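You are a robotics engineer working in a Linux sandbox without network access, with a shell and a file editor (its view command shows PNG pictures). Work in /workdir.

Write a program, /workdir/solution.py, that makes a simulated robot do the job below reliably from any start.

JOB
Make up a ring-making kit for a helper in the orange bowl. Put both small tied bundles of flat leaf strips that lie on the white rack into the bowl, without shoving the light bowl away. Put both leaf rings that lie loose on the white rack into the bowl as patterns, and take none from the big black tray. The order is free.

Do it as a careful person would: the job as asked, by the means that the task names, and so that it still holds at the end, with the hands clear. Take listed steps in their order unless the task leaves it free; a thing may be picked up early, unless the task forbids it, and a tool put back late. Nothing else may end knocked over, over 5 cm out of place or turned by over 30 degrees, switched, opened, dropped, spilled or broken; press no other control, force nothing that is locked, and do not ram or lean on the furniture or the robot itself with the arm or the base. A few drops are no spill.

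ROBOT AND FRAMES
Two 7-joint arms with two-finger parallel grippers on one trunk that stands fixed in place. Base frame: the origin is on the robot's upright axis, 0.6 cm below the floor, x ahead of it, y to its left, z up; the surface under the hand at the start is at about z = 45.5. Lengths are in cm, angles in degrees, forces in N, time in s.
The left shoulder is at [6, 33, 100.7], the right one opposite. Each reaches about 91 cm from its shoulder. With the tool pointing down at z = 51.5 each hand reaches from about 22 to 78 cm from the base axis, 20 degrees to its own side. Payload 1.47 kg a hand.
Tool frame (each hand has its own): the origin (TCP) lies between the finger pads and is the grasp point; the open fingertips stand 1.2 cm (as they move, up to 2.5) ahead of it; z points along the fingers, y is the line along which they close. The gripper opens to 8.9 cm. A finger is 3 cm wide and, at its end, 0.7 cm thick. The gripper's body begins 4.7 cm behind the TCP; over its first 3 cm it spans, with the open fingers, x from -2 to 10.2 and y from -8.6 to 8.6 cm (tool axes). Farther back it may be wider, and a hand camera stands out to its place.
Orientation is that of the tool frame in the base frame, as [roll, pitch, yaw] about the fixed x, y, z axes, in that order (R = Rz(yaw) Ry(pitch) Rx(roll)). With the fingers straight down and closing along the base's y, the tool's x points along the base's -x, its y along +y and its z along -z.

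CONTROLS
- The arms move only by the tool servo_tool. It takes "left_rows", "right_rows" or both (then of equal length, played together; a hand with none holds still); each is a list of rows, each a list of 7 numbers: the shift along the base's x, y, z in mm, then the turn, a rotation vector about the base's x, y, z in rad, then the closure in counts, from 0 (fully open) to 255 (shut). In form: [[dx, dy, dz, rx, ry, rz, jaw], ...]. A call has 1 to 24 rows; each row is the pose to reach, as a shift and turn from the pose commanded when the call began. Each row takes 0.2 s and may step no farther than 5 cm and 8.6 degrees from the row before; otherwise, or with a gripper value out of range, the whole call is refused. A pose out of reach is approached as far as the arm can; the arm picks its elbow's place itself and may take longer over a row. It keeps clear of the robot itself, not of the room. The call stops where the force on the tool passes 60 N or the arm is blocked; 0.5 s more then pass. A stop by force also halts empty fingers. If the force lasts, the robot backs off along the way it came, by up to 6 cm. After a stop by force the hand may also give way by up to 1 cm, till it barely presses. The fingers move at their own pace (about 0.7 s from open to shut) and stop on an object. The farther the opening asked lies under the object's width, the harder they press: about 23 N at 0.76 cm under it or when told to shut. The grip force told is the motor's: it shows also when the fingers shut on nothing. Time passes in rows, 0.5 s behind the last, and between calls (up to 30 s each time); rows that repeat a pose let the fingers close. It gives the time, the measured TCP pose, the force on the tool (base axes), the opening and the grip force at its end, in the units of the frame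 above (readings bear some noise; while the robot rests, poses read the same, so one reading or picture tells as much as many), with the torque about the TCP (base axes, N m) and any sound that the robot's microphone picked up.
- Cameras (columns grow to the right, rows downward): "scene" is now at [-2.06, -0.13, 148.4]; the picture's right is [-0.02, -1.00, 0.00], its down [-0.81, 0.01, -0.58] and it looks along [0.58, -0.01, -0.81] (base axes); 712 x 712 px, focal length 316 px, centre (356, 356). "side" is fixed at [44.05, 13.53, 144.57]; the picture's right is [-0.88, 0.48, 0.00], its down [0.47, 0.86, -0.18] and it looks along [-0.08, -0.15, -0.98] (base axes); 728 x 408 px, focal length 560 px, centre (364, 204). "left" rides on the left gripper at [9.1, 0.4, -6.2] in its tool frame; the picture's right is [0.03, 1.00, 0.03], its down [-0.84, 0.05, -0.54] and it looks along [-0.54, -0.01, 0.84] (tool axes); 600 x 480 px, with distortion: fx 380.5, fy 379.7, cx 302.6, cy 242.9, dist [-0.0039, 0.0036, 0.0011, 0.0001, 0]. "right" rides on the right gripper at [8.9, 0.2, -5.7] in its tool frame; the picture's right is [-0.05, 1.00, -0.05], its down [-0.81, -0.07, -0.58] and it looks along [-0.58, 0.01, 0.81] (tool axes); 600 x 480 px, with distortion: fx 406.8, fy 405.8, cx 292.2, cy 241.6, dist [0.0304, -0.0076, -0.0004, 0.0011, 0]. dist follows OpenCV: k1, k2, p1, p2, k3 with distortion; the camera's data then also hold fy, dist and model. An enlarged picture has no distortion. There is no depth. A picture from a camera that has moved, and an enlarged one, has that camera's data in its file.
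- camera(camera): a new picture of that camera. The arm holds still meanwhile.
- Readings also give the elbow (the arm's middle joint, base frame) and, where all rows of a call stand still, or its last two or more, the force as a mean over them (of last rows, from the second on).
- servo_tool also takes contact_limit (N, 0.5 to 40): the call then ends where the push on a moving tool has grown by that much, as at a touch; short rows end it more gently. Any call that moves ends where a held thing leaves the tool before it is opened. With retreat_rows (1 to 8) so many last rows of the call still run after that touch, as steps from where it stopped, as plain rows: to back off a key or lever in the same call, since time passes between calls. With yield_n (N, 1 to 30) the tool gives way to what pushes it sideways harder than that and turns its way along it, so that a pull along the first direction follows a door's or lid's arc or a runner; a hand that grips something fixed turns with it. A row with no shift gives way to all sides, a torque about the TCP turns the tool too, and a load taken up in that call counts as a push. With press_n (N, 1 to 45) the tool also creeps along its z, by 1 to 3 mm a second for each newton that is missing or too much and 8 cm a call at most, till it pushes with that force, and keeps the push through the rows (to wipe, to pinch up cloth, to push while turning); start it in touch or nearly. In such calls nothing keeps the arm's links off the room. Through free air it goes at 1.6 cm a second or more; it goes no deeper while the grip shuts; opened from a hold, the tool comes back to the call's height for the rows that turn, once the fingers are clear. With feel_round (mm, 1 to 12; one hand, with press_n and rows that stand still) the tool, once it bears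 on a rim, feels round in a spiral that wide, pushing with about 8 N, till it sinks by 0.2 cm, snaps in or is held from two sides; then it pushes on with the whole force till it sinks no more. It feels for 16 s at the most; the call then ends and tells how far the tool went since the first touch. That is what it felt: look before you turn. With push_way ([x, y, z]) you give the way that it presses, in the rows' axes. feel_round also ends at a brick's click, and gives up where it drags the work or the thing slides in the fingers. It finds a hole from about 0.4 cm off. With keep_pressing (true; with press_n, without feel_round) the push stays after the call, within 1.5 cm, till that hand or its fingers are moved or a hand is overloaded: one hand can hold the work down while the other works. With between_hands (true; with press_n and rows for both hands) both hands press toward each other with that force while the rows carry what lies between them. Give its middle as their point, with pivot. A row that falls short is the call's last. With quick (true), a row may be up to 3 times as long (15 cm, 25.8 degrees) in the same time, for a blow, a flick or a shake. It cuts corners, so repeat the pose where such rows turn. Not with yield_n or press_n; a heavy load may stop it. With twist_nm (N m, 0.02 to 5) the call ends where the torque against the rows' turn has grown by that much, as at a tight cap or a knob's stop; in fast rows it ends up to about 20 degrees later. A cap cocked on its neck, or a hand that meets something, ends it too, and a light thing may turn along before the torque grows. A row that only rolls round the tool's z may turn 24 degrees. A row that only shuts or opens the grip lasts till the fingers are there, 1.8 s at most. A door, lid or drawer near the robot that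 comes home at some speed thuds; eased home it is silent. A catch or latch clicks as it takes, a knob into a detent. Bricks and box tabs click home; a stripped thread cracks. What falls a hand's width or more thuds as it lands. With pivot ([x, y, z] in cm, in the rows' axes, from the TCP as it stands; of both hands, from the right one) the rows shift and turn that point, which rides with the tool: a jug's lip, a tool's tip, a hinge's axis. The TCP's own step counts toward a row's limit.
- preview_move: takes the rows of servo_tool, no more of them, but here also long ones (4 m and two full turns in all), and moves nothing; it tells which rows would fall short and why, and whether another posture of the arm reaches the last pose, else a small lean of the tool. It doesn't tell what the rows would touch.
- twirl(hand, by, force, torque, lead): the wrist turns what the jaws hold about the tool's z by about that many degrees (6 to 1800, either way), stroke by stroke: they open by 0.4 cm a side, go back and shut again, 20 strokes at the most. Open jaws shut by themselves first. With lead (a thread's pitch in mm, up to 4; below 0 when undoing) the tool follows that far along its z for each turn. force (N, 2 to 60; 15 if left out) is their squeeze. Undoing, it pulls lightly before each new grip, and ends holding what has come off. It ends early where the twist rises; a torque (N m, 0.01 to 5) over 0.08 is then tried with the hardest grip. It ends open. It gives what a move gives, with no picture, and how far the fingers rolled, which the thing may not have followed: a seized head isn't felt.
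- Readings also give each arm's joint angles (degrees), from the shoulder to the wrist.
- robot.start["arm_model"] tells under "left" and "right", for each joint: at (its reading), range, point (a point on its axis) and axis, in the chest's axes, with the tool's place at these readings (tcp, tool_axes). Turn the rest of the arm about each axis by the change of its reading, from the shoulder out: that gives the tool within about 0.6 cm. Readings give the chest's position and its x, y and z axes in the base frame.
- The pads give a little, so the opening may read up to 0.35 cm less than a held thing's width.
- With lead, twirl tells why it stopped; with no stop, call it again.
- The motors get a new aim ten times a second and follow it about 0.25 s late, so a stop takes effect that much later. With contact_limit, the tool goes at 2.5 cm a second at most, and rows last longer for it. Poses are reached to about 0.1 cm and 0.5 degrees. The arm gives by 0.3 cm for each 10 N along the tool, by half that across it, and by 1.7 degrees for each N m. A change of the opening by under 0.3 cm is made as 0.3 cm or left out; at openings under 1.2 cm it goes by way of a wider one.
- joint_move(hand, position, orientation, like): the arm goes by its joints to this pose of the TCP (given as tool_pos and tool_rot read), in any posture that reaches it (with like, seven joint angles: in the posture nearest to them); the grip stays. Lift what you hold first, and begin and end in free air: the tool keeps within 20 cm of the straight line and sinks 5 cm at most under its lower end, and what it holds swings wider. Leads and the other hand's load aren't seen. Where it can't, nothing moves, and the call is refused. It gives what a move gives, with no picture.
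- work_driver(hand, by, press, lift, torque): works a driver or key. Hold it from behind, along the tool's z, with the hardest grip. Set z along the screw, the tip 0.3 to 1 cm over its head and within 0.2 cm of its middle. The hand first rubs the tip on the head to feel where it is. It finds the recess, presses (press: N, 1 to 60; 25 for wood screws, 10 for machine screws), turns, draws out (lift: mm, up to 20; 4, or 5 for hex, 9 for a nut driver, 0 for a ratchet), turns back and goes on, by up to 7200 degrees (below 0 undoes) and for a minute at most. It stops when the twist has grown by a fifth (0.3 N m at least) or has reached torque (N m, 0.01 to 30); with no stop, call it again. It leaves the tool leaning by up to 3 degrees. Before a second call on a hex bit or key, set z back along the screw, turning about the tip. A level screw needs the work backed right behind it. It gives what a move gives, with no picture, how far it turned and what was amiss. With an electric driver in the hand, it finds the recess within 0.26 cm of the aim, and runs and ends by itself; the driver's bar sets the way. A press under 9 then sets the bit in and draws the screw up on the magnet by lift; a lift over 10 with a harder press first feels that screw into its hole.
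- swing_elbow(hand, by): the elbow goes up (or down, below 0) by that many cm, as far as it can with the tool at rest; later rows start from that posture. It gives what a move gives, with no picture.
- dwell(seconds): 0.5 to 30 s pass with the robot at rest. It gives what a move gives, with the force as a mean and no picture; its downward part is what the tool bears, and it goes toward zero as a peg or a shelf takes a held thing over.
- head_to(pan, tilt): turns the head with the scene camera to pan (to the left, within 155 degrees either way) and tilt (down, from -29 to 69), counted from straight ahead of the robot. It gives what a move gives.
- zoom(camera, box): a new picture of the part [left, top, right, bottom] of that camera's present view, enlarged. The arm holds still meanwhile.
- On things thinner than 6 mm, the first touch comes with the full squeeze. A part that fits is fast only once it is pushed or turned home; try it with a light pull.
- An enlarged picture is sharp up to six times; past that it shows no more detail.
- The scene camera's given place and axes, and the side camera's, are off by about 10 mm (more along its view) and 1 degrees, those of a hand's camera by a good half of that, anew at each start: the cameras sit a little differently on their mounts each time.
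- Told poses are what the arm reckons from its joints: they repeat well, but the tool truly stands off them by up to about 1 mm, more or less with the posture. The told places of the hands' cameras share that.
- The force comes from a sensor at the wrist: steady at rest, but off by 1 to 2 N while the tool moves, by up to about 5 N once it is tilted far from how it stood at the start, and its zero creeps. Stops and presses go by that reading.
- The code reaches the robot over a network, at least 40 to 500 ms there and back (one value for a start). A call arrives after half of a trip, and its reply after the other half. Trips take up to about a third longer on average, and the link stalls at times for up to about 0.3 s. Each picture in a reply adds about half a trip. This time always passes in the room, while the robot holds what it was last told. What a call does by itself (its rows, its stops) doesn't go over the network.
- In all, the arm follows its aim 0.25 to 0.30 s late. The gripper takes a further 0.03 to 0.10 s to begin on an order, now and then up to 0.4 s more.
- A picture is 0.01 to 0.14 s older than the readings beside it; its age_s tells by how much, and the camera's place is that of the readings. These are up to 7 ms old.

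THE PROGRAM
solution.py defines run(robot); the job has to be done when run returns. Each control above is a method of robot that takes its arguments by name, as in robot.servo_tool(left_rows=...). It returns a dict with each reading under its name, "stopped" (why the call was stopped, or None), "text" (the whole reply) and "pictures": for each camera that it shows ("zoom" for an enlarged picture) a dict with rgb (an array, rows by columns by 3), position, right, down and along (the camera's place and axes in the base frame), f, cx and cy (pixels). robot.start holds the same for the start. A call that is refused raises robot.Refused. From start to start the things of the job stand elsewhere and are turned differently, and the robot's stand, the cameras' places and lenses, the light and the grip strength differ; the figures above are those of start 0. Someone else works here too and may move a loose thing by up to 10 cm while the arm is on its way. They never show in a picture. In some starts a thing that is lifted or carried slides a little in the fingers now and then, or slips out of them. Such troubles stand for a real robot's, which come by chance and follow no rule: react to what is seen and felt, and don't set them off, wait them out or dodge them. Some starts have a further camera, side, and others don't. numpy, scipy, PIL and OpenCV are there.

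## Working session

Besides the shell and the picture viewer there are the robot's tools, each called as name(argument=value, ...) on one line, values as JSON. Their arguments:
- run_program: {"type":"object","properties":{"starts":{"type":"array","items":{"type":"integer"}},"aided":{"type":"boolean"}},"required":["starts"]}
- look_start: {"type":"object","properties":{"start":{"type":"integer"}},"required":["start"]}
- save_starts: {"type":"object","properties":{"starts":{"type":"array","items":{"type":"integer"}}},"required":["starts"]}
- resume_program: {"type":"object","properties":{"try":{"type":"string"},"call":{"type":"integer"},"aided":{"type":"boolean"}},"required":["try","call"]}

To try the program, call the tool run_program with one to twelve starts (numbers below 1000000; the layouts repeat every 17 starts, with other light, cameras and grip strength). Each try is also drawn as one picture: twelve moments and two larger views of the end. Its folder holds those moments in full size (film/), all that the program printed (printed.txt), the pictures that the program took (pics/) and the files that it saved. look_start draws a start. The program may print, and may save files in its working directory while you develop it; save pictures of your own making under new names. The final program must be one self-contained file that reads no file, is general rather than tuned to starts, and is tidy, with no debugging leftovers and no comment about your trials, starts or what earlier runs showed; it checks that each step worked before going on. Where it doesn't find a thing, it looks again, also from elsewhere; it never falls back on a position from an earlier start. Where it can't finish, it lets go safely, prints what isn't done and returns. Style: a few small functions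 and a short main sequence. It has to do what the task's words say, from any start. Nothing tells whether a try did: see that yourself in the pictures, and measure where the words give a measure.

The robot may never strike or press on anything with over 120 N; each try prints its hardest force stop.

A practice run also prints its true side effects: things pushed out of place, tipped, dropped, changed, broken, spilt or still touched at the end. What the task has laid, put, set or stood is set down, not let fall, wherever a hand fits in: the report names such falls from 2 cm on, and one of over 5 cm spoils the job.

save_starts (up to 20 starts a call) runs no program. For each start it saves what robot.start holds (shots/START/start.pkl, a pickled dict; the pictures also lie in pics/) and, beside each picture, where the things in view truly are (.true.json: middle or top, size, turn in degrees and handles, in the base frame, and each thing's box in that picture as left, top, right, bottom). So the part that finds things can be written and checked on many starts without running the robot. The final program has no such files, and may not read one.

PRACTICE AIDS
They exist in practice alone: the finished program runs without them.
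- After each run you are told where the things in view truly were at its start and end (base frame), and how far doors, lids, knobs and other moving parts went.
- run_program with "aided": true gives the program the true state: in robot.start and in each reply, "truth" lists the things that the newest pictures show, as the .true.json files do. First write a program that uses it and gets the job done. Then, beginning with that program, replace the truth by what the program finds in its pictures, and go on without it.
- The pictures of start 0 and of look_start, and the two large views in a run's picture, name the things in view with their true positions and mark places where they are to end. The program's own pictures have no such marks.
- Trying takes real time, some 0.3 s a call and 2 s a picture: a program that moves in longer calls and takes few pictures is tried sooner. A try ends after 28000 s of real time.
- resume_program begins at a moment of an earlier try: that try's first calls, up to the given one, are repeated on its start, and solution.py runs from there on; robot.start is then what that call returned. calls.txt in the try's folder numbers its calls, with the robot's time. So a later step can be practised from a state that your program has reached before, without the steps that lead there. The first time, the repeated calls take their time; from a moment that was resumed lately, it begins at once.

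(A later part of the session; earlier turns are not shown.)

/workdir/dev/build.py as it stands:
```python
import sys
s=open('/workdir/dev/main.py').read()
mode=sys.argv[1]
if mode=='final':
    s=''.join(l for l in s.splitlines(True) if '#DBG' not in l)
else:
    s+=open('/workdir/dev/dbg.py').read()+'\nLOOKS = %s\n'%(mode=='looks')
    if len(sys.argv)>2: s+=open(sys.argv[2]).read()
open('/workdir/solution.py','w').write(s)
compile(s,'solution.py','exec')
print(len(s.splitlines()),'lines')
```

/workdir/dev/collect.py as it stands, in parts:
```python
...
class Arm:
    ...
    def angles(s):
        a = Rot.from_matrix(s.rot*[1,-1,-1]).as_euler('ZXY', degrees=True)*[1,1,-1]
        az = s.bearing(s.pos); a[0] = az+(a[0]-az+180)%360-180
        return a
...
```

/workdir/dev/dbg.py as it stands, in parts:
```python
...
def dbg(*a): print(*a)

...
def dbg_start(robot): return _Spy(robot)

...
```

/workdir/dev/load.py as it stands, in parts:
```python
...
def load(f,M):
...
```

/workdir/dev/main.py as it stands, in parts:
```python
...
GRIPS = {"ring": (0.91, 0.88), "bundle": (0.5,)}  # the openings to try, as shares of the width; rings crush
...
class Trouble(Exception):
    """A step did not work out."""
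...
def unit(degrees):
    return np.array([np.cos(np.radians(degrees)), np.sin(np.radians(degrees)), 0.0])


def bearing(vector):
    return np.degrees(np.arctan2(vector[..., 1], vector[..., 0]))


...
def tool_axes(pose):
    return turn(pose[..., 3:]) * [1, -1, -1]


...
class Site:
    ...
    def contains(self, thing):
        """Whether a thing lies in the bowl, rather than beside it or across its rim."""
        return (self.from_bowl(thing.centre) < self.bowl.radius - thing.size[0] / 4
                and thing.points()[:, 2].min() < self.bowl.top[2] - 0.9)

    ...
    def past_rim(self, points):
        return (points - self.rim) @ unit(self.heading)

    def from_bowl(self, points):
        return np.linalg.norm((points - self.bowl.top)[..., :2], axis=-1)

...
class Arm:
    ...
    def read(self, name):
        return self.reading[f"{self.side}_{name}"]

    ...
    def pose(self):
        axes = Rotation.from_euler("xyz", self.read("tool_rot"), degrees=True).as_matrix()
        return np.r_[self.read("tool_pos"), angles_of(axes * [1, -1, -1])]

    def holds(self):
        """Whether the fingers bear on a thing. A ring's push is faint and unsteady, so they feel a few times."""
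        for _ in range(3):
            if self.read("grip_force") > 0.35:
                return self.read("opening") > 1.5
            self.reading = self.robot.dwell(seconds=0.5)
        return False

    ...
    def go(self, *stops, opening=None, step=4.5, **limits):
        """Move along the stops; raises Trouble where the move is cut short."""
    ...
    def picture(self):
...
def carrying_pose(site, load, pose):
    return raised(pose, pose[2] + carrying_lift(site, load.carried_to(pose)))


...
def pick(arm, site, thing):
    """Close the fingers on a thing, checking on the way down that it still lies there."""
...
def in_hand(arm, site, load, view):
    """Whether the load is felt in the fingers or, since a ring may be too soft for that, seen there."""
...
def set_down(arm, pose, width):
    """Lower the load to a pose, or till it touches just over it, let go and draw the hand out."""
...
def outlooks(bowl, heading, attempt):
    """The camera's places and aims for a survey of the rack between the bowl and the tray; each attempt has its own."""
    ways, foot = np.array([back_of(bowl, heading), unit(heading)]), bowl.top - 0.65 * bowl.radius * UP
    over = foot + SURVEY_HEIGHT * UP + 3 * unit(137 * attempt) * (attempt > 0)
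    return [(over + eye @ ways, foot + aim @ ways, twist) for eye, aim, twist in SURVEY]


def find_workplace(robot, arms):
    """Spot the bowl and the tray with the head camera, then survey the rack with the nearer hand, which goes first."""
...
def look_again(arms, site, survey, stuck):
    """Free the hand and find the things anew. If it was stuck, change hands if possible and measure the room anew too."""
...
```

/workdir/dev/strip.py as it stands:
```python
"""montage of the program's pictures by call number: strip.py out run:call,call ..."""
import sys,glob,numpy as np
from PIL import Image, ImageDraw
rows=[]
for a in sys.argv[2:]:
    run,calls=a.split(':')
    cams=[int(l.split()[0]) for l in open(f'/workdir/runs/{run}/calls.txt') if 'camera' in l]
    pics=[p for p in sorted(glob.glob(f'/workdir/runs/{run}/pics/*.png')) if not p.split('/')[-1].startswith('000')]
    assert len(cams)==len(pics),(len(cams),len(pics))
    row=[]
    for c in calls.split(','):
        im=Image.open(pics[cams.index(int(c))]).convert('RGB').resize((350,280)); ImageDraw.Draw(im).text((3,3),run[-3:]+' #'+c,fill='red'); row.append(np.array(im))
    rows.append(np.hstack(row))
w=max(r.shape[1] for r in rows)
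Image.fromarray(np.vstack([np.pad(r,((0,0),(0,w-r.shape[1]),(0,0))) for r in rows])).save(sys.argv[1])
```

run_program(starts=[130,131,132,133,134,135,136,137,138,139,140,141])

```text
start 130: the program ran to its end; ended at 289 s after 178 calls; force stops 0; side effects: none; picture: runs/065_start130/film.png
truly, at the start (base frame, cm): fresh strip bundle middle [35.5, -7.1, 44.2], turned -6.0 degrees; orange bowl middle [37.8, 17.6, 45.9], turned -90.0 degrees; fresh strip bundle middle [43.7, 1.4, 44.2], turned -15.0 degrees; leaf ring middle [51.8, -8.1, 44.6], turned -82.0 degrees; leaf ring middle [64.7, -7.7, 44.7], turned -95.0 degrees; leaf ring middle [44.0, -20.0, 50.1], turned 168.0 degrees; leaf ring middle [52.0, -24.1, 48.5], turned -162.0 degrees; leaf ring middle [51.5, -32.5, 51.0], turned -11.0 degrees; leaf ring middle [64.1, -27.7, 51.4], turned 79.0 degrees; leaf ring middle [51.5, -18.1, 47.9], turned 84.0 degrees; leaf ring middle [47.3, -23.0, 48.5], turned 37.0 degrees; leaf strip middle [63.7, 17.9, 53.8], turned -125.0 degrees; leaf ring middle [50.7, -28.4, 48.7], turned 116.0 degrees; leaf ring middle [55.8, -29.5, 48.8], turned -128.0 degrees; leaf strip middle [64.9, 30.3, 53.5], turned -91.0 degrees; leaf strip middle [60.6, 20.6, 51.2], turned -93.0 degrees
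truly, at the end (base frame, cm): fresh strip bundle middle [36.8, 19.6, 48.6], turned 6.0 degrees; orange bowl middle [37.9, 17.4, 45.9], turned -90.0 degrees; fresh strip bundle middle [37.2, 15.2, 48.3], turned 13.0 degrees; leaf ring middle [35.7, 16.0, 45.3], turned -100.0 degrees; leaf ring middle [36.8, 19.7, 45.3], turned -55.0 degrees; leaf strip middle [63.7, 17.9, 53.8], turned -125.0 degrees; leaf strip middle [60.6, 20.6, 51.2], turned -93.0 degrees; leaf strip middle [67.2, 17.9, 54.2], turned -74.0 degrees; leaf strip middle [69.2, 16.5, 53.4], turned -174.0 degrees; leaf strip middle [67.8, 24.3, 54.0], turned -89.0 degrees; leaf strip middle [71.3, 15.6, 54.2], turned -134.0 degrees; leaf strip middle [55.9, 6.0, 43.7], turned 3.0 degrees; leaf strip middle [70.8, 17.1, 53.6], turned -79.0 degrees; leaf strip middle [70.5, 19.2, 53.9], turned -108.0 degrees; leaf strip middle [53.7, 4.4, 43.4], turned 6.0 degrees; leaf strip middle [62.1, 28.8, 51.1], turned -86.0 degrees
Both rings and both bundles are in the bowl.

start 131: the program ran to its end; ended at 280 s after 178 calls; force stops 0; side effects: none; picture: runs/065_start131/film.png
truly, at the start (base frame, cm): fresh strip bundle middle [38.5, -10.1, 45.7], turned 6.0 degrees; orange bowl middle [37.9, 13.0, 47.5], turned -91.0 degrees; fresh strip bundle middle [38.7, -0.2, 45.7], turned -12.0 degrees; leaf ring middle [52.6, -12.7, 46.1], turned -100.0 degrees; leaf ring middle [67.8, -11.0, 46.2], turned -91.0 degrees; leaf ring middle [56.3, -37.1, 52.6], turned -7.0 degrees; leaf ring middle [48.4, -36.9, 52.1], turned 168.0 degrees; leaf ring middle [55.1, -33.0, 50.2], turned 121.0 degrees; leaf ring middle [42.5, -30.3, 53.1], turned 4.0 degrees; leaf ring middle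 [52.3, -38.4, 50.5], turned 172.0 degrees; leaf ring middle [51.4, -42.0, 51.7], turned 180.0 degrees; leaf ring middle [62.4, -42.8, 53.3], turned -12.0 degrees; leaf ring middle [56.1, -28.5, 50.1], turned -157.0 degrees; leaf ring middle [60.4, -33.7, 50.4], turned -124.0 degrees; leaf ring middle [40.8, -37.4, 54.0], turned -162.0 degrees; leaf ring middle [47.7, -25.0, 51.7], turned 172.0 degrees
truly, at the end (base frame, cm): fresh strip bundle middle [37.7, 16.2, 50.5], turned 157.0 degrees; orange bowl middle [37.8, 12.7, 47.5], turned -92.0 degrees; fresh strip bundle middle [36.0, 11.0, 49.9], turned -11.0 degrees; leaf ring middle [35.1, 13.4, 46.8], turned -148.0 degrees; leaf ring middle [38.5, 15.3, 46.8], turned -50.0 degrees; leaf strip middle [64.9, 14.8, 55.7], turned -121.0 degrees; leaf strip middle [61.5, 17.2, 53.0], turned -89.0 degrees; leaf strip middle [68.3, 14.9, 56.0], turned -70.0 degrees; leaf strip middle [70.5, 13.7, 55.3], turned -170.0 degrees; leaf strip middle [68.5, 21.7, 55.9], turned -85.0 degrees; leaf strip middle [62.3, 25.9, 52.9], turned -82.0 degrees; big strip bundle middle [63.2, 18.8, 48.8], turned -87.0 degrees; leaf strip middle [71.6, 16.6, 55.8], turned -104.0 degrees; leaf strip middle [68.3, 23.3, 55.7], turned -68.0 degrees; leaf strip middle [72.7, 12.9, 56.1], turned -130.0 degrees; leaf strip middle [72.1, 14.3, 55.5], turned -75.0 degrees
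Both rings and both bundles are in the bowl.

start 132: the program ran to its end; ended at 272 s after 180 calls; force stops 0; side effects: none; picture: runs/065_start132/film.png
truly, at the start (base frame, cm): fresh strip bundle middle [30.6, -14.1, 46.0], turned 8.0 degrees; orange bowl middle [34.2, 8.8, 47.9], turned -101.0 degrees; fresh strip bundle middle [38.4, -5.0, 46.0], turned -176.0 degrees; leaf ring middle [49.9, -14.1, 46.4], turned -76.0 degrees; leaf ring middle [63.5, -15.9, 46.4], turned -94.0 degrees; leaf strip middle [58.7, 13.1, 53.8], turned -93.0 degrees; leaf strip middle [62.2, 10.5, 56.6], turned -125.0 degrees; leaf ring middle [36.5, -34.0, 53.5], turned 1.0 degrees; leaf strip middle [60.2, 22.4, 53.9], turned -85.0 degrees; leaf strip middle [63.0, 23.9, 56.3], turned -90.0 degrees; leaf strip middle [65.5, 10.2, 56.9], turned -73.0 degrees; leaf strip middle [66.1, 17.8, 56.8], turned -88.0 degrees; leaf strip middle [66.1, 19.4, 56.6], turned -72.0 degrees; leaf ring middle [34.4, -41.2, 54.3], turned -165.0 degrees; leaf ring middle [42.2, -29.0, 52.0], turned 169.0 degrees; leaf strip middle [66.6, 21.2, 57.1], turned -115.0 degrees
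truly, at the end (base frame, cm): fresh strip bundle middle [32.4, 11.6, 50.9], turned -175.0 degrees; orange bowl middle [34.2, 8.8, 47.9], turned -101.0 degrees; fresh strip bundle middle [33.3, 5.5, 50.5], turned -161.0 degrees; leaf ring middle [31.4, 7.5, 47.0], turned -80.0 degrees; leaf ring middle [33.5, 11.8, 47.1], turned 10.0 degrees; leaf strip middle [62.2, 10.5, 56.6], turned -125.0 degrees; leaf strip middle [58.7, 13.1, 53.8], turned -93.0 degrees; leaf strip middle [65.5, 10.2, 56.9], turned -73.0 degrees; leaf strip middle [67.6, 8.8, 56.2], turned -173.0 degrees; leaf strip middle [66.1, 17.8, 56.8], turned -88.0 degrees; leaf strip middle [69.8, 7.8, 57.1], turned -133.0 degrees; leaf strip middle [69.3, 9.4, 56.4], turned -79.0 degrees; leaf strip middle [69.1, 11.9, 56.8], turned -107.0 degrees; leaf strip middle [60.2, 22.4, 53.9], turned -85.0 degrees; leaf strip middle [70.4, 4.8, 57.4], turned -143.0 degrees; big strip bundle middle [60.7, 14.7, 49.3], turned -91.0 degrees
Both rings and both bundles are in the bowl.

start 133: the program ran to its end; ended at 367 s after 223 calls; force stops 0; side effects: none; picture: runs/065_start133/film.png
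truly, at the start (base frame, cm): fresh strip bundle middle [36.3, -7.4, 46.5], turned -11.0 degrees; orange bowl middle [35.6, 14.5, 48.3], turned -78.0 degrees; fresh strip bundle middle [36.0, 0.0, 46.5], turned 0.0 degrees; leaf ring middle [51.5, -5.4, 46.9], turned -105.0 degrees; leaf ring middle [66.8, -5.7, 47.1], turned -87.0 degrees; leaf strip middle [62.4, 20.4, 56.6], turned -118.0 degrees; leaf strip middle [65.9, 20.8, 57.0], turned -66.0 degrees; leaf ring middle [56.5, -33.0, 53.6], turned -4.0 degrees; leaf strip middle [65.7, 27.7, 56.8], turned -82.0 degrees; leaf strip middle [69.2, 22.7, 56.8], turned -100.0 degrees; leaf strip middle [68.2, 19.7, 56.2], turned -166.0 degrees; leaf strip middle [70.5, 19.0, 57.0], turned -127.0 degrees; leaf strip middle [72.3, 24.2, 58.1], turned -117.0 degrees; leaf strip middle [65.5, 29.2, 56.6], turned -65.0 degrees; leaf strip middle [69.8, 20.4, 56.4], turned -72.0 degrees; leaf strip middle [65.7, 31.0, 57.1], turned -109.0 degrees
truly, at the end (base frame, cm): fresh strip bundle middle [34.5, 16.5, 51.2], turned 2.0 degrees; orange bowl middle [35.6, 14.3, 48.3], turned -79.0 degrees; fresh strip bundle middle [34.0, 12.7, 50.6], turned 2.0 degrees; leaf ring middle [35.1, 16.9, 47.7], turned -86.0 degrees; leaf ring middle [31.4, 14.8, 48.2], turned 55.0 degrees; leaf strip middle [62.4, 20.4, 56.6], turned -118.0 degrees; leaf strip middle [58.8, 22.7, 53.9], turned -86.0 degrees; leaf strip middle [65.9, 20.8, 57.0], turned -66.0 degrees; leaf strip middle [68.2, 19.7, 56.2], turned -166.0 degrees; leaf strip middle [55.9, 7.1, 46.0], turned 10.0 degrees; leaf strip middle [53.9, 5.2, 45.8], turned 13.0 degrees; leaf strip middle [55.0, 6.7, 45.4], turned 4.0 degrees; leaf strip middle [70.5,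 19.0, 57.0], turned -127.0 degrees; leaf strip middle [65.7, 27.7, 56.8], turned -82.0 degrees; leaf strip middle [69.8, 20.4, 56.4], turned -72.0 degrees; leaf strip middle [69.2, 22.7, 56.8], turned -100.0 degrees
Looking again: the bundle or the bowl is no longer where it was
Both rings and both bundles are in the bowl.

start 134: the simulator could not run this start; take another

start 135: the program ran to its end; ended at 592 s after 399 calls; force stops 1, the hardest at 60 N; side effects: stray ring was dropped, not set down; leaf ring was let fall 8 cm into its place; picture: runs/065_start135/film.png
truly, at the start (base frame, cm): fresh strip bundle middle [34.7, -10.9, 45.8], turned -5.0 degrees; orange bowl middle [35.3, 12.7, 47.6], turned -101.0 degrees; fresh strip bundle middle [47.3, -5.5, 45.8], turned 4.0 degrees; leaf ring middle [51.2, -13.5, 46.2], turned -110.0 degrees; leaf ring middle [65.0, -10.5, 46.3], turned -91.0 degrees; leaf ring middle [39.6, -29.9, 53.3], turned 4.0 degrees; leaf ring middle [37.8, -37.0, 54.2], turned -162.0 degrees; leaf ring middle [45.5, -36.5, 52.3], turned 168.0 degrees; leaf ring middle [44.8, -24.6, 51.9], turned 172.0 degrees; leaf strip middle [65.5, 15.5, 56.1], turned -70.0 degrees; leaf ring middle [39.7, -24.9, 50.9], turned 65.0 degrees; leaf ring middle [36.8, -32.5, 50.8], turned -147.0 degrees; leaf ring middle [53.4, -36.7, 52.7], turned -7.0 degrees; leaf ring middle [42.7, -27.3, 49.8], turned 21.0 degrees; leaf ring middle [41.6, -33.2, 49.9], turned 9.0 degrees; leaf ring middle [48.4, -27.3, 50.1], turned 41.0 degrees
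truly, at the end (base frame, cm): fresh strip bundle middle [31.7, 10.5, 51.1], turned -103.0 degrees; orange bowl middle [35.4, 12.3, 47.6], turned -100.0 degrees; fresh strip bundle middle [38.3, 11.8, 49.9], turned 41.0 degrees; leaf ring middle [36.6, 15.0, 47.1], turned 48.0 degrees; leaf ring middle [33.4, 13.9, 47.1], turned -60.0 degrees; leaf strip middle [59.2, 13.6, 53.2], turned -99.0 degrees; leaf strip middle [58.6, 17.8, 53.1], turned -89.0 degrees; leaf strip middle [65.5, 15.5, 56.1], turned -70.0 degrees; leaf strip middle [67.6, 14.3, 55.3], turned -170.0 degrees; leaf strip middle [65.6, 22.3, 55.9], turned -85.0 degrees; leaf strip middle [69.8, 13.5, 56.1], turned -130.0 degrees; leaf strip middle [68.8, 17.2, 55.9], turned -104.0 degrees; leaf strip middle [59.5, 26.4, 53.0], turned -82.0 degrees; leaf strip middle [69.3, 15.0, 55.6], turned -75.0 degrees; leaf strip middle [55.0, 2.7, 45.3], turned 7.0 degrees; big strip bundle middle [60.4, 19.4, 48.9], turned -87.0 degrees
Looking again: stopped in row 6 (right hand): the held thing left the tool; the commanded pose is now the measured one
solution.py:953: UserWarning: Gimbal lock detected. Setting third angle to zero since it is not possible to uniquely determine all angles.
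  return raised(pose, pose[2] + carrying_lift(site, load.carried_to(pose)))
Looking again: stopped in row 19 (right hand): the held thing left the tool; the commanded pose is now the measured one
Looking again: the bundle or the bowl is no longer where it was
Looking again: the bundle had to be drawn into the open
Looking again: stopped in row 10 (right hand): the force on the tool passed its limit at 60 N (the readings are from after the stop); the commanded pose is now the measured one
Both rings and both bundles are in the bowl.

start 136: the program ran to its end; ended at 287 s after 178 calls; force stops 0; side effects: none; picture: runs/065_start136/film.png
truly, at the start (base frame, cm): fresh strip bundle middle [37.6, -5.1, 46.9], turned 9.0 degrees; orange bowl middle [38.2, 19.8, 48.8], turned -86.0 degrees; fresh strip bundle middle [36.8, 4.2, 46.9], turned -178.0 degrees; leaf ring middle [52.4, -2.6, 47.2], turned -81.0 degrees; leaf ring middle [68.7, -2.6, 47.4], turned -90.0 degrees; leaf strip middle [65.4, 23.5, 57.4], turned -120.0 degrees; leaf strip middle [68.7, 23.5, 57.8], turned -69.0 degrees; leaf strip middle [68.8, 31.0, 57.6], turned -84.0 degrees; leaf strip middle [68.6, 32.6, 57.4], turned -67.0 degrees; leaf strip middle [72.1, 25.4, 57.6], turned -103.0 degrees; leaf strip middle [69.0, 34.4, 57.9], turned -111.0 degrees; leaf strip middle [70.9, 22.3, 57.0], turned -169.0 degrees; leaf strip middle [75.2, 26.6, 58.9], turned -119.0 degrees; leaf strip middle [73.2, 21.5, 57.8], turned -129.0 degrees; leaf strip middle [61.7, 25.9, 54.7], turned -88.0 degrees; leaf strip middle [72.6, 23.0, 57.2], turned -74.0 degrees
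truly, at the end (base frame, cm): fresh strip bundle middle [39.6, 16.7, 51.6], turned 54.0 degrees; orange bowl middle [38.1, 19.8, 48.8], turned -86.0 degrees; fresh strip bundle middle [35.8, 20.1, 51.3], turned -135.0 degrees; leaf ring middle [35.4, 18.6, 48.0], turned 17.0 degrees; leaf ring middle [38.9, 16.9, 48.0], turned -143.0 degrees; leaf strip middle [61.7, 25.9, 54.7], turned -88.0 degrees; leaf strip middle [65.4, 23.5, 57.4], turned -120.0 degrees; leaf strip middle [62.5, 35.1, 54.5], turned -81.0 degrees; leaf strip middle [68.7, 23.5, 57.8], turned -69.0 degrees; leaf strip middle [65.3, 36.8, 57.1], turned -86.0 degrees; leaf strip middle [68.8, 31.0, 57.6], turned -84.0 degrees; leaf strip middle [68.6, 32.6, 57.4], turned -67.0 degrees; leaf strip middle [69.0, 34.4, 57.9], turned -111.0 degrees; cabbage seedling middle [48.7, 35.3, 52.5], turned -90.0 degrees; big strip bundle middle [63.6, 27.6, 50.2], turned -86.0 degrees; cabbage seedling middle [48.2, 37.7, 54.9], turned -90.0 degrees
Both rings and both bundles are in the bowl.

start 137: the program ran to its end; ended at 341 s after 223 calls; force stops 0; side effects: none; picture: runs/065_start137/film.png
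truly, at the start (base frame, cm): fresh strip bundle middle [34.7, -7.4, 45.5], turned -10.0 degrees; orange bowl middle [34.5, 14.7, 47.3], turned -70.0 degrees; fresh strip bundle middle [40.8, 0.2, 45.5], turned 7.0 degrees; leaf ring middle [50.4, -7.3, 46.1], turned -87.0 degrees; leaf ring middle [64.6, -7.4, 46.1], turned -89.0 degrees; leaf ring middle [44.5, -22.3, 51.7], turned 174.0 degrees; leaf ring middle [39.3, -27.9, 53.1], turned 6.0 degrees; leaf ring middle [53.6, -34.4, 52.6], turned -5.0 degrees; leaf ring middle [48.3, -25.0, 49.9], turned 43.0 degrees; leaf ring middle [45.6, -34.5, 52.1], turned 170.0 degrees; leaf ring middle [53.2, -25.6, 50.0], turned -156.0 degrees; leaf ring middle [52.3, -30.3, 50.2], turned 122.0 degrees; leaf ring middle [42.5, -25.2, 49.6], turned 23.0 degrees; leaf ring middle [52.1, -19.5, 49.4], turned 90.0 degrees; leaf ring middle [37.8, -35.2, 54.0], turned -160.0 degrees; leaf ring middle [57.7, -30.8, 50.3], turned -122.0 degrees
truly, at the end (base frame, cm): fresh strip bundle middle [33.0, 17.3, 50.3], turned 1.0 degrees; orange bowl middle [34.5, 14.7, 47.3], turned -70.0 degrees; fresh strip bundle middle [33.0, 12.1, 49.9], turned 7.0 degrees; leaf ring middle [31.9, 13.7, 46.7], turned -89.0 degrees; leaf ring middle [34.0, 17.1, 46.7], turned -22.0 degrees; leaf strip middle [60.9, 20.0, 55.7], turned -119.0 degrees; leaf strip middle [57.5, 22.2, 53.0], turned -87.0 degrees; leaf strip middle [64.2, 20.0, 56.0], turned -68.0 degrees; leaf strip middle [66.5, 18.9, 55.2], turned -168.0 degrees; leaf strip middle [69.5, 15.2, 56.3], turned -138.0 degrees; leaf strip middle [68.7, 18.1, 56.0], turned -127.0 degrees; leaf strip middle [64.1, 26.9, 55.8], turned -83.0 degrees; leaf strip middle [67.5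, 21.9, 55.8], turned -101.0 degrees; leaf strip middle [53.0, 5.4, 44.5], turned 3.0 degrees; big strip bundle middle [59.2, 23.8, 48.7], turned -85.0 degrees; leaf strip middle [58.1, 30.9, 53.0], turned -80.0 degrees
Looking again: the bundle or the bowl is no longer where it was
Both rings and both bundles are in the bowl.

start 138: the program ran to its end; ended at 335 s after 178 calls; force stops 0; side effects: none; picture: runs/065_start138/film.png
truly, at the start (base frame, cm): fresh strip bundle middle [37.8, -11.3, 44.9], turned 6.0 degrees; orange bowl middle [38.8, 11.8, 46.7], turned -100.0 degrees; fresh strip bundle middle [50.6, -2.5, 44.9], turned 1.0 degrees; leaf ring middle [54.0, -10.8, 45.2], turned -73.0 degrees; leaf ring middle [68.3, -8.7, 45.3], turned -89.0 degrees; leaf strip middle [64.5, 16.7, 55.2], turned -119.0 degrees; leaf ring middle [42.4, -35.9, 53.0], turned -160.0 degrees; leaf ring middle [43.8, -28.7, 52.2], turned 6.0 degrees; leaf strip middle [67.6, 24.1, 55.4], turned -83.0 degrees; leaf strip middle [67.8, 16.7, 55.5], turned -68.0 degrees; leaf ring middle [49.9, -35.1, 51.2], turned 170.0 degrees; leaf strip middle [67.7, 27.4, 55.7], turned -110.0 degrees; leaf strip middle [67.4, 25.6, 55.2], turned -66.0 degrees; leaf strip middle [64.1, 29.7, 54.9], turned -85.0 degrees; leaf ring middle [57.7, -35.0, 51.6], turned -5.0 degrees; leaf strip middle [60.9, 18.9, 52.5], turned -87.0 degrees
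truly, at the end (base frame, cm): fresh strip bundle middle [38.2, 15.2, 49.6], turned 163.0 degrees; orange bowl middle [38.9, 11.7, 46.7], turned -100.0 degrees; fresh strip bundle middle [36.8, 10.0, 49.2], turned -15.0 degrees; leaf ring middle [35.9, 11.4, 45.9], turned -123.0 degrees; leaf ring middle [38.2, 14.6, 45.9], turned -59.0 degrees; leaf strip middle [64.5, 16.7, 55.2], turned -119.0 degrees; leaf strip middle [60.9, 18.9, 52.5], turned -87.0 degrees; leaf strip middle [67.8, 16.7, 55.5], turned -68.0 degrees; leaf strip middle [69.9, 15.5, 54.8], turned -168.0 degrees; leaf strip middle [72.1, 14.8, 55.6], turned -128.0 degrees; leaf strip middle [73.0, 11.9, 55.9], turned -138.0 degrees; leaf strip middle [71.5, 16.2, 55.0], turned -73.0 degrees; leaf strip middle [71.0, 18.6, 55.4], turned -101.0 degrees; leaf strip middle [67.6, 24.1, 55.4], turned -83.0 degrees; leaf strip middle [57.0, 3.6, 43.7], turned 3.0 degrees; big strip bundle middle [62.7, 20.6, 48.1], turned -85.0 degrees
Both rings and both bundles are in the bowl.

start 139: the program ran to its end; ended at 357 s after 224 calls; force stops 0; side effects: none; picture: runs/065_start139/film.png
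truly, at the start (base frame, cm): fresh strip bundle middle [37.9, -1.5, 44.7], turned 174.0 degrees; orange bowl middle [35.8, 21.9, 46.5], turned -72.0 degrees; fresh strip bundle middle [35.1, 6.5, 44.7], turned 3.0 degrees; leaf ring middle [53.1, 2.7, 45.1], turned -82.0 degrees; leaf ring middle [65.2, 1.1, 45.1], turned -87.0 degrees; leaf strip middle [57.2, 28.6, 52.3], turned -86.0 degrees; leaf strip middle [60.8, 26.4, 55.0], turned -118.0 degrees; leaf strip middle [57.6, 37.7, 52.3], turned -79.0 degrees; leaf strip middle [60.2, 39.5, 54.7], turned -84.0 degrees; leaf strip middle [64.1, 26.5, 55.3], turned -67.0 degrees; leaf strip middle [63.8, 33.9, 55.2], turned -81.0 degrees; leaf strip middle [63.6, 35.4, 55.0], turned -65.0 degrees; leaf strip middle [63.9, 37.2, 55.5], turned -109.0 degrees; cabbage seedling middle [44.1, 37.3, 50.1], turned -87.0 degrees; cabbage seedling middle [43.5, 39.6, 52.5], turned -87.0 degrees; big strip bundle middle [58.9, 30.3, 47.9], turned -84.0 degrees
truly, at the end (base frame, cm): fresh strip bundle middle [32.1, 22.4, 49.4], turned -130.0 degrees; orange bowl middle [35.8, 21.9, 46.5], turned -72.0 degrees; fresh strip bundle middle [37.1, 19.8, 49.1], turned 59.0 degrees; leaf ring middle [32.8, 21.6, 45.7], turned -110.0 degrees; leaf ring middle [36.9, 19.2, 45.7], turned -155.0 degrees; leaf strip middle [57.2, 28.6, 52.3], turned -86.0 degrees; leaf strip middle [60.8, 26.4, 55.0], turned -118.0 degrees; leaf strip middle [64.1, 26.5, 55.3], turned -67.0 degrees; leaf strip middle [57.6, 37.7, 52.3], turned -79.0 degrees; leaf strip middle [60.2, 39.5, 54.7], turned -84.0 degrees; leaf strip middle [63.8, 33.9, 55.2], turned -81.0 degrees; leaf strip middle [63.6, 35.4, 55.0], turned -65.0 degrees;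 leaf strip middle [63.9, 37.2, 55.5], turned -109.0 degrees; leaf strip middle [66.3, 25.4, 54.6], turned -166.0 degrees; big strip bundle middle [58.9, 30.3, 47.9], turned -84.0 degrees; leaf strip middle [67.4, 28.5, 55.2], turned -100.0 degrees
Looking again: the bundle or the bowl is no longer where it was
Both rings and both bundles are in the bowl.

start 140: the program ran to its end; ended at 307 s after 177 calls; force stops 0; side effects: none; picture: runs/065_start140/film.png
truly, at the start (base frame, cm): fresh strip bundle middle [41.5, -8.6, 41.3], turned -4.0 degrees; orange bowl middle [39.5, 11.3, 43.0], turned -106.0 degrees; fresh strip bundle middle [40.4, -2.3, 41.3], turned -9.0 degrees; leaf ring middle [54.6, -9.1, 41.6], turned -106.0 degrees; leaf ring middle [67.9, -11.8, 41.7], turned -93.0 degrees; leaf ring middle [32.6, -28.8, 48.6], turned -143.0 degrees; leaf ring middle [43.8, -28.7, 48.0], turned 2.0 degrees; leaf ring middle [42.0, -35.2, 48.8], turned -164.0 degrees; leaf ring middle [44.1, -24.2, 45.9], turned 62.0 degrees; leaf ring middle [37.7, -25.7, 45.3], turned -154.0 degrees; leaf ring middle [41.2, -31.0, 45.8], turned -150.0 degrees; leaf ring middle [48.8, -24.0, 46.7], turned 170.0 degrees; leaf ring middle [42.0, -27.5, 44.6], turned 28.0 degrees; leaf ring middle [35.7, -31.2, 45.2], turned -5.0 degrees; leaf ring middle [32.4, -26.5, 45.0], turned -22.0 degrees; leaf ring middle [39.9, -21.5, 43.9], turned 112.0 degrees
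truly, at the end (base frame, cm): fresh strip bundle middle [39.5, 13.3, 45.3], turned -31.0 degrees; orange bowl middle [39.5, 11.3, 43.0], turned -106.0 degrees; fresh strip bundle middle [36.8, 9.8, 45.5], turned -26.0 degrees; leaf ring middle [36.8, 11.1, 42.2], turned -176.0 degrees; leaf ring middle [38.7, 14.0, 42.2], turned -40.0 degrees; leaf strip middle [66.0, 11.8, 50.9], turned -124.0 degrees; leaf strip middle [62.9, 14.1, 48.4], turned -91.0 degrees; leaf strip middle [69.0, 11.6, 51.1], turned -72.0 degrees; leaf strip middle [70.9, 10.4, 50.5], turned -172.0 degrees; leaf strip middle [69.4, 18.5, 51.1], turned -87.0 degrees; leaf strip middle [64.0, 22.5, 48.4], turned -84.0 degrees; leaf strip middle [72.9, 9.6, 51.3], turned -132.0 degrees; leaf strip middle [72.2, 13.2, 51.0], turned -106.0 degrees; leaf strip middle [72.5, 10.9, 50.7], turned -77.0 degrees; leaf strip middle [69.4, 19.9, 50.9], turned -70.0 degrees; leaf strip middle [73.5, 6.8, 51.5], turned -142.0 degrees
Both rings and both bundles are in the bowl.

start 141: the program ran to its end; ended at 336 s after 220 calls; force stops 0; side effects: none; picture: runs/065_start141/film.png
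truly, at the start (base frame, cm): fresh strip bundle middle [36.6, -8.7, 39.2], turned -5.0 degrees; orange bowl middle [36.2, 13.0, 40.9], turned -80.0 degrees; fresh strip bundle middle [35.9, -0.5, 39.2], turned 176.0 degrees; leaf ring middle [48.3, -5.8, 39.5], turned -81.0 degrees; leaf ring middle [62.9, -6.0, 39.6], turned -92.0 degrees; leaf strip middle [62.8, 25.9, 48.9], turned -111.0 degrees; leaf strip middle [59.6, 28.0, 48.2], turned -86.0 degrees; leaf strip middle [62.6, 23.0, 48.6], turned -84.0 degrees; leaf strip middle [62.5, 24.3, 48.4], turned -67.0 degrees; leaf strip middle [59.7, 16.4, 48.5], turned -121.0 degrees; leaf strip middle [64.2, 26.6, 48.4], turned -27.0 degrees; leaf strip middle [62.6, 16.3, 48.7], turned -69.0 degrees; leaf strip middle [67.6, 23.4, 49.9], turned -120.0 degrees; leaf strip middle [57.3, 26.5, 46.1], turned -81.0 degrees; leaf strip middle [67.3, 28.8, 50.0], turned -1.0 degrees; leaf strip middle [56.6, 18.4, 46.1], turned -88.0 degrees
truly, at the end (base frame, cm): fresh strip bundle middle [35.1, 15.4, 43.4], turned -2.0 degrees; orange bowl middle [36.2, 13.0, 40.9], turned -80.0 degrees; fresh strip bundle middle [34.1, 11.0, 43.2], turned 168.0 degrees; leaf ring middle [33.7, 12.2, 40.2], turned -138.0 degrees; leaf ring middle [35.5, 15.5, 40.2], turned -36.0 degrees; leaf strip middle [59.7, 16.4, 48.5], turned -121.0 degrees; leaf strip middle [56.6, 18.4, 46.1], turned -88.0 degrees; leaf strip middle [62.6, 16.3, 48.7], turned -69.0 degrees; leaf strip middle [64.5, 15.3, 48.1], turned -169.0 degrees; leaf strip middle [66.5, 14.6, 48.8], turned -129.0 degrees; leaf strip middle [67.2, 12.0, 49.1], turned -139.0 degrees; leaf strip middle [65.9, 15.9, 48.3], turned -74.0 degrees; leaf strip middle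 [65.6, 18.0, 48.6], turned -103.0 degrees; leaf strip middle [62.6, 23.0, 48.6], turned -84.0 degrees; leaf strip middle [62.5, 24.3, 48.4], turned -67.0 degrees; leaf strip middle [57.3, 26.5, 46.1], turned -81.0 degrees
Looking again: the bundle had to be drawn into the open
Both rings and both bundles are in the bowl.
```

```bash
cd /workdir; awk '{printf "%s%s ", ($4=="camera"? $1:""), substr($4,1,1)}' runs/065_start135/calls.txt | sed 's/d \([0-9]*\)c/[\1]/g' | cut -c60-1200
```

```text
] s [30] s [33] s [36] p s [40] s [43] s [46] s s s s s [53] p s s [58] d d d d d d s s [68] s [71] s [74] s [77] s [80] s [83] s [86] s [89] s [92] s [95] s [98] p s [102] s [105] s [108] s s s s s [115] p s s [120] s s [124] s s s s s [131] s [134] p s [138] s [141] s [144] s s s s s [151] p s s [156] d d d d d d s s [166] s [169] s [172] s [175] s [178] s [181] s [184] s [187] s [190] s [193] s [196] p s [200] s [203] s [206] s s s s s [213] p p s [218] s s [222] s s s s s j [230] s [233] p s [237] s [240] s [243] d d d s s [250] s [253] s [256] s [259] s [262] s [265] s [268] s [271] s [274] s [277] s [280] p s [284] s s s s s s [292] s [295] s [298] s [301] s [304] s [307] s [310] s [313] s [316] s [319] s [322] p s [326] s s s s s s [334] s [337] s [340] s [343] s [346] s [349] s [352] s [355] s [358] s [361] s [364] p s [368] s [371] s [374] s s s s s [381] p s [385] s s [389] s s s s s [396] s [399] 
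```

View /workdir/runs/065_start135/film.png

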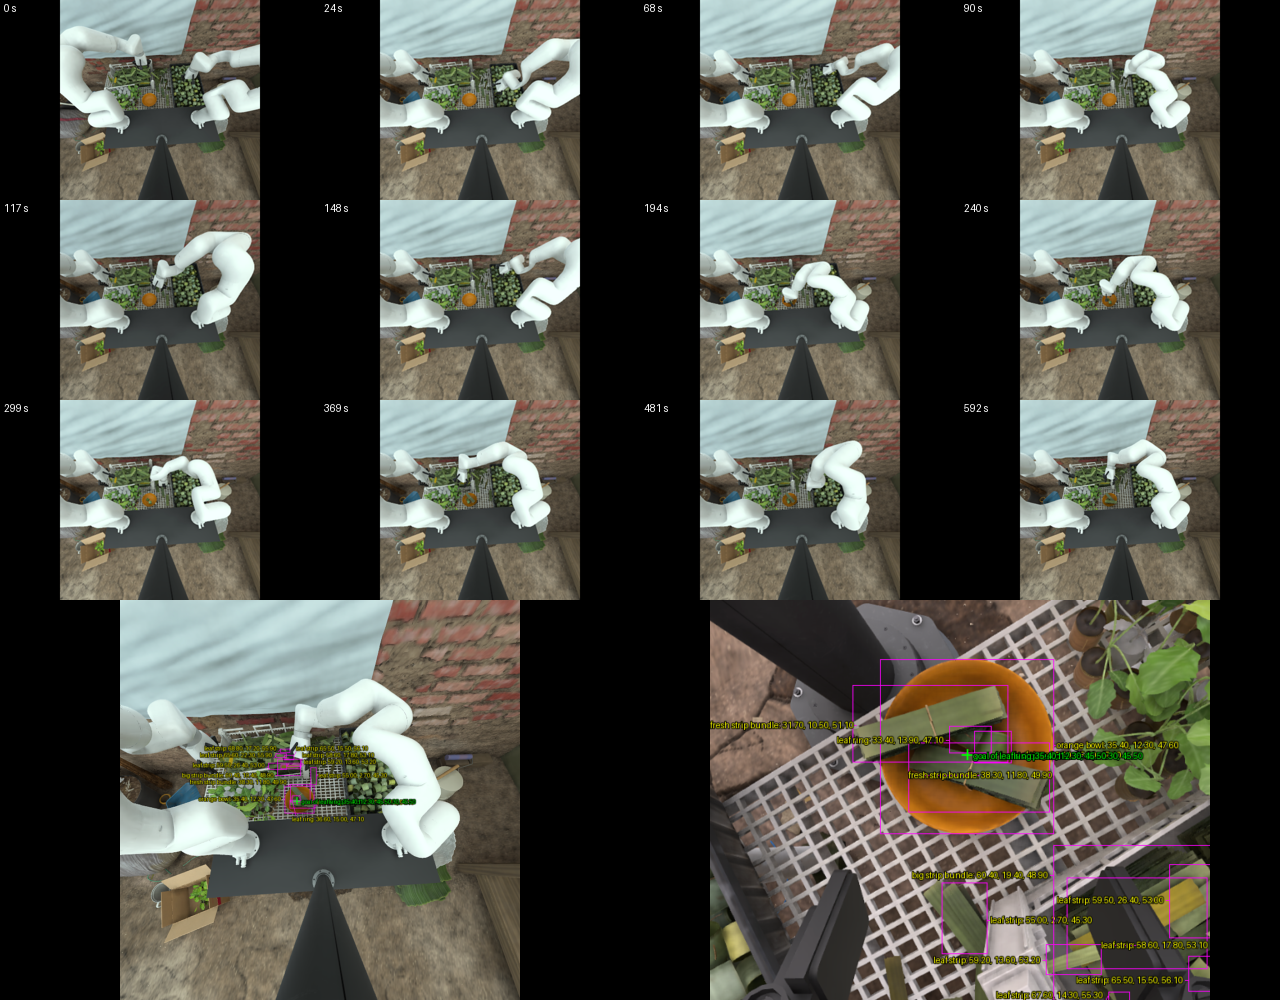

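```bash
cd /workdir; python3 dev/strip.py /tmp/s.png 065_start135:46,53,58 065_start135:144,151,156 065_start135:284,326,368
```

```text
(no output)
```

View /tmp/s.png

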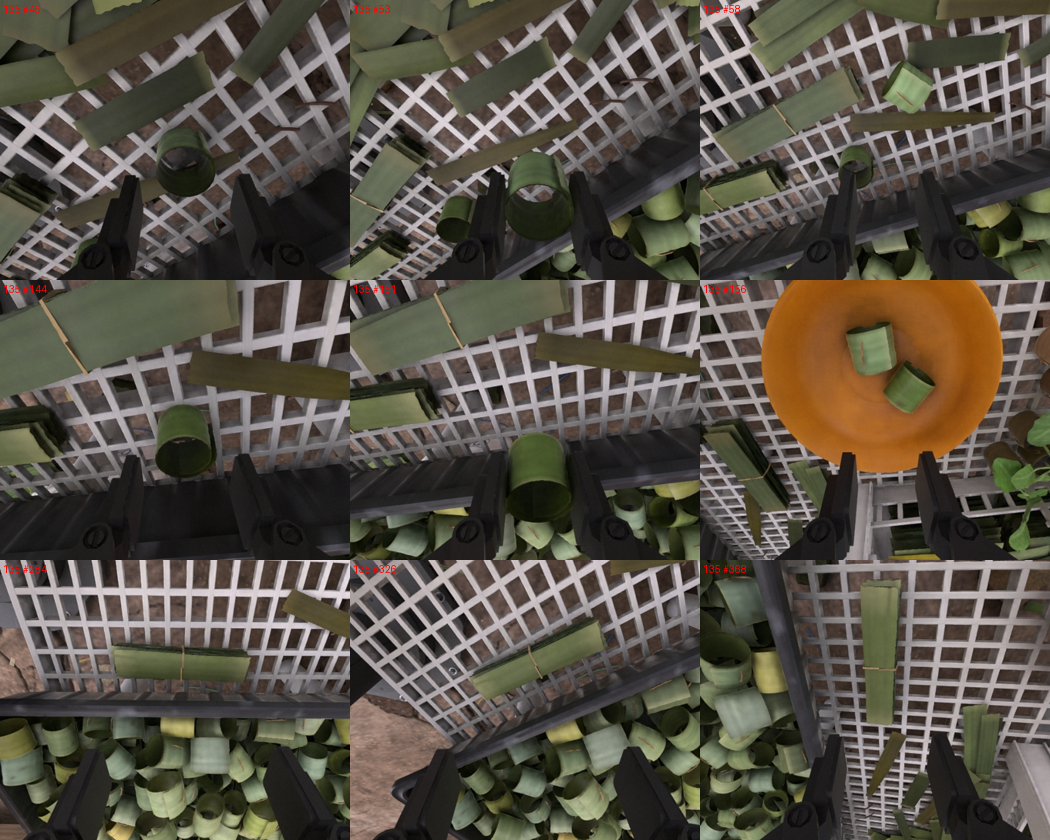

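```bash
cd /workdir; cat > dev/exp_creep.py <<'E'


# TEST only: how a held thing moves in the fingers
def run(robot):
    raw = robot
    robot = dbg_start(robot)
    arms = [Arm(robot, "left"), Arm(robot, "right")]
    site = find_workplace(robot, arms); arm, bowl = arms[0], site.bowl
    def rel(kind):
        t = raw.camera(camera=arm.side)["truth"]
        u = min((u for u in t if u["name"] == ("leaf ring" if kind == "ring" else "fresh strip bundle")), key=lambda u: np.linalg.norm(u["centre"] - arm.pose[:3]), default=None)
        return "%.2f %.2f %.2f %d" % (*((u["centre"] - arm.pose[:3]) @ tool_axes(arm.pose)), u["tilt"]) if u else "9 9 9 9"
    for n, (kind, share, moves) in enumerate(PLAN):
        GRIPS[kind] = (share, share - 0.03)
        def note(tag): dbg("REL", n, kind, share, tag, rel(kind), arm.read("opening"), arm.read("grip_force"), arm.reading["clock"])
        try:
            thing = min((t for t in site.things if t.kind == kind and not site.contains(t)), key=lambda t: site.from_bowl(t.centre) * (-1) ** n + t.angles[1], default=None)
            if thing is None: continue
            arm.tried.clear(); load = pick(arm, site, thing)
            note("side" if thing.angles[1] else "grip")
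            up = carrying_pose(site, load, arm.pose)
            try: arm.go(up, step=1.5)
            except Trouble: arm.go(up, step=1.5)
            note("lift")
            mid = up.copy(); mid[:2] = (site.bowl.top + 17 * site.back + (-site.past_rim(site.bowl.top) - 8) * unit(site.heading))[:2]; mid[2] += 1
            mid[3] = bearing(mid[:3] - arm.shoulder) - arm.sign * 30
            far = mid + np.r_[10 * site.back, 0, 0, 0]; spun = mid - [0, 0, 0, arm.sign * 90, 0, 0]
            for k in range(moves):
                tag, goal = [("shift", mid), ("shift", far), ("shift", mid), ("spin", spun), ("spin", mid), ("rest", None)][k % 6]
                try:
                    if goal is None: arm.reading = robot.dwell(seconds=3)
                    else: arm.go(goal, step=2)
                except Trouble as t:
                    tag += "-STOP" if "left the" in str(t) else "-short"
                note(tag)
                if not arm.holds() and not in_hand(arm, site, load, arm.picture()): raise Trouble("lost")
            arm.go(up, step=2); set_down(arm, load.pose, load.thing.size[1]); site.things.append(load.thing)
        except Trouble as t:
            dbg("TROUBLE", n, t)
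            with contextlib.suppress(Trouble): look_again(arms, site, outlooks(bowl, site.heading, 1), False)

PLAN = 6 * [("ring", 0.91, 12)] + [("bundle", 0.5, 18)]
E
python3 dev/build.py dbg dev/exp_creep.py
```

```text
1308 lines
```

run_program(starts=[135,130,131,132], aided=true)

```text
start 135: the program ran to its end; ended at 677 s after 464 calls; force stops 0; side effects: stray ring was dropped, not set down; stray ring was dropped, not set down; leaf ring was let fall 7 cm into its place; leaf ring was let fall 8 cm into its place; picture: runs/066_start135/film.png
truly, at the start (base frame, cm): fresh strip bundle middle [34.7, -10.9, 45.8], turned -5.0 degrees; orange bowl middle [35.3, 12.7, 47.6], turned -101.0 degrees; fresh strip bundle middle [47.3, -5.5, 45.8], turned 4.0 degrees; leaf ring middle [51.2, -13.5, 46.2], turned -110.0 degrees; leaf ring middle [65.0, -10.5, 46.3], turned -91.0 degrees; leaf ring middle [39.6, -29.9, 53.3], turned 4.0 degrees; leaf ring middle [37.8, -37.0, 54.2], turned -162.0 degrees; leaf ring middle [45.5, -36.5, 52.3], turned 168.0 degrees; leaf ring middle [44.8, -24.6, 51.9], turned 172.0 degrees; leaf strip middle [65.5, 15.5, 56.1], turned -70.0 degrees; leaf ring middle [39.7, -24.9, 50.9], turned 65.0 degrees; leaf ring middle [36.8, -32.5, 50.8], turned -147.0 degrees; leaf ring middle [53.4, -36.7, 52.7], turned -7.0 degrees; leaf ring middle [42.7, -27.3, 49.8], turned 21.0 degrees; leaf ring middle [41.6, -33.2, 49.9], turned 9.0 degrees; leaf ring middle [48.4, -27.3, 50.1], turned 41.0 degrees
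truly, at the end (base frame, cm): fresh strip bundle middle [34.7, -10.9, 45.8], turned -5.0 degrees; orange bowl middle [35.3, 12.7, 47.6], turned -101.0 degrees; fresh strip bundle middle [47.3, -5.5, 45.8], turned 4.0 degrees; leaf ring middle [53.9, -8.9, 46.4], turned 45.0 degrees; leaf ring middle [45.9, -13.9, 46.4], turned -4.0 degrees; leaf strip middle [52.9, 0.9, 45.1], turned 10.0 degrees; leaf strip middle [55.0, 2.7, 45.3], turned 7.0 degrees; leaf strip middle [54.0, 2.3, 44.8], turned 1.0 degrees; leaf ring middle [52.3, -22.0, 49.6], turned 89.0 degrees; leaf ring middle [45.9, -22.4, 48.6], turned -137.0 degrees; leaf ring middle [41.2, -21.7, 48.9], turned -119.0 degrees; leaf strip middle [61.6, -0.5, 45.5], turned -32.0 degrees; leaf ring middle [44.8, -24.6, 51.9], turned 172.0 degrees; leaf strip middle [61.0, -11.2, 44.6], turned -9.0 degrees; leaf ring middle [48.9, -24.0, 46.5], turned -4.0 degrees; leaf ring middle [39.7, -24.9, 50.9], turned 65.0 degrees

start 130: the program ran to its end; ended at 613 s after 375 calls; force stops 0; side effects: none; picture: runs/066_start130/film.png
truly, at the start (base frame, cm): fresh strip bundle middle [35.5, -7.1, 44.2], turned -6.0 degrees; orange bowl middle [37.8, 17.6, 45.9], turned -90.0 degrees; fresh strip bundle middle [43.7, 1.4, 44.2], turned -15.0 degrees; leaf ring middle [51.8, -8.1, 44.6], turned -82.0 degrees; leaf ring middle [64.7, -7.7, 44.7], turned -95.0 degrees; leaf ring middle [44.0, -20.0, 50.1], turned 168.0 degrees; leaf ring middle [52.0, -24.1, 48.5], turned -162.0 degrees; leaf ring middle [51.5, -32.5, 51.0], turned -11.0 degrees; leaf ring middle [64.1, -27.7, 51.4], turned 79.0 degrees; leaf ring middle [51.5, -18.1, 47.9], turned 84.0 degrees; leaf ring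 middle [47.3, -23.0, 48.5], turned 37.0 degrees; leaf strip middle [63.7, 17.9, 53.8], turned -125.0 degrees; leaf ring middle [50.7, -28.4, 48.7], turned 116.0 degrees; leaf ring middle [55.8, -29.5, 48.8], turned -128.0 degrees; leaf strip middle [64.9, 30.3, 53.5], turned -91.0 degrees; leaf strip middle [60.6, 20.6, 51.2], turned -93.0 degrees
truly, at the end (base frame, cm): fresh strip bundle middle [35.5, -7.1, 44.2], turned -6.0 degrees; orange bowl middle [37.8, 17.6, 45.9], turned -90.0 degrees; fresh strip bundle middle [43.7, 1.5, 44.2], turned -15.0 degrees; leaf ring middle [51.6, -8.0, 44.6], turned -86.0 degrees; leaf ring middle [64.7, -7.4, 44.7], turned -108.0 degrees; leaf strip middle [53.7, 4.4, 43.4], turned 6.0 degrees; leaf strip middle [54.9, 5.7, 43.1], turned -3.0 degrees; leaf strip middle [55.9, 6.0, 43.7], turned 3.0 degrees; leaf ring middle [40.7, -16.9, 47.2], turned -123.0 degrees; leaf ring middle [45.2, -18.0, 47.0], turned -141.0 degrees; rib offcut middle [57.0, -9.1, 43.0], turned -4.0 degrees; leaf ring middle [44.0, -20.0, 50.1], turned 168.0 degrees; leaf ring middle [34.5, -17.0, 47.2], turned 110.0 degrees; leaf strip middle [62.2, 2.4, 44.0], turned -36.0 degrees; leaf ring middle [51.5, -18.1, 47.9], turned 84.0 degrees; leaf ring middle [38.9, -20.0, 49.2], turned 60.0 degrees

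start 131: the program ran to its end; ended at 648 s after 444 calls; force stops 0; side effects: stray ring was dropped, not set down; leaf ring was let fall 9 cm into its place; picture: runs/066_start131/film.png
truly, at the start (base frame, cm): fresh strip bundle middle [38.5, -10.1, 45.7], turned 6.0 degrees; orange bowl middle [37.9, 13.0, 47.5], turned -91.0 degrees; fresh strip bundle middle [38.7, -0.2, 45.7], turned -12.0 degrees; leaf ring middle [52.6, -12.7, 46.1], turned -100.0 degrees; leaf ring middle [67.8, -11.0, 46.2], turned -91.0 degrees; leaf ring middle [56.3, -37.1, 52.6], turned -7.0 degrees; leaf ring middle [48.4, -36.9, 52.1], turned 168.0 degrees; leaf ring middle [55.1, -33.0, 50.2], turned 121.0 degrees; leaf ring middle [42.5, -30.3, 53.1], turned 4.0 degrees; leaf ring middle [52.3, -38.4, 50.5], turned 172.0 degrees; leaf ring middle [51.4, -42.0, 51.7], turned 180.0 degrees; leaf ring middle [62.4, -42.8, 53.3], turned -12.0 degrees; leaf ring middle [56.1, -28.5, 50.1], turned -157.0 degrees; leaf ring middle [60.4, -33.7, 50.4], turned -124.0 degrees; leaf ring middle [40.8, -37.4, 54.0], turned -162.0 degrees; leaf ring middle [47.7, -25.0, 51.7], turned 172.0 degrees
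truly, at the end (base frame, cm): fresh strip bundle middle [38.5, -10.1, 45.7], turned 6.0 degrees; orange bowl middle [37.9, 13.0, 47.5], turned -91.0 degrees; fresh strip bundle middle [39.2, -0.6, 45.7], turned -13.0 degrees; leaf ring middle [53.0, -12.9, 46.1], turned -104.0 degrees; leaf ring middle [70.0, -9.7, 46.3], turned -124.0 degrees; leaf ring middle [55.2, -22.5, 49.4], turned 89.0 degrees; leaf ring middle [68.6, -31.3, 53.0], turned 83.0 degrees; leaf ring middle [56.1, -28.5, 50.1], turned -157.0 degrees; leaf ring middle [47.7, -25.0, 51.7], turned 172.0 degrees; leaf ring middle [51.3, -27.8, 50.0], turned 41.0 degrees; leaf ring middle [60.4, -33.7, 50.4], turned -124.0 degrees; leaf ring middle [70.1, -26.2, 50.3], turned 53.0 degrees; leaf ring middle [67.4, -29.1, 49.8], turned -121.0 degrees; leaf ring middle [56.3, -37.1, 52.6], turned -7.0 degrees; leaf ring middle [66.7, -23.3, 48.5], turned 25.0 degrees; leaf ring middle [55.1, -33.0, 50.2], turned 121.0 degrees

start 132: the simulator could not run this start; take another
```

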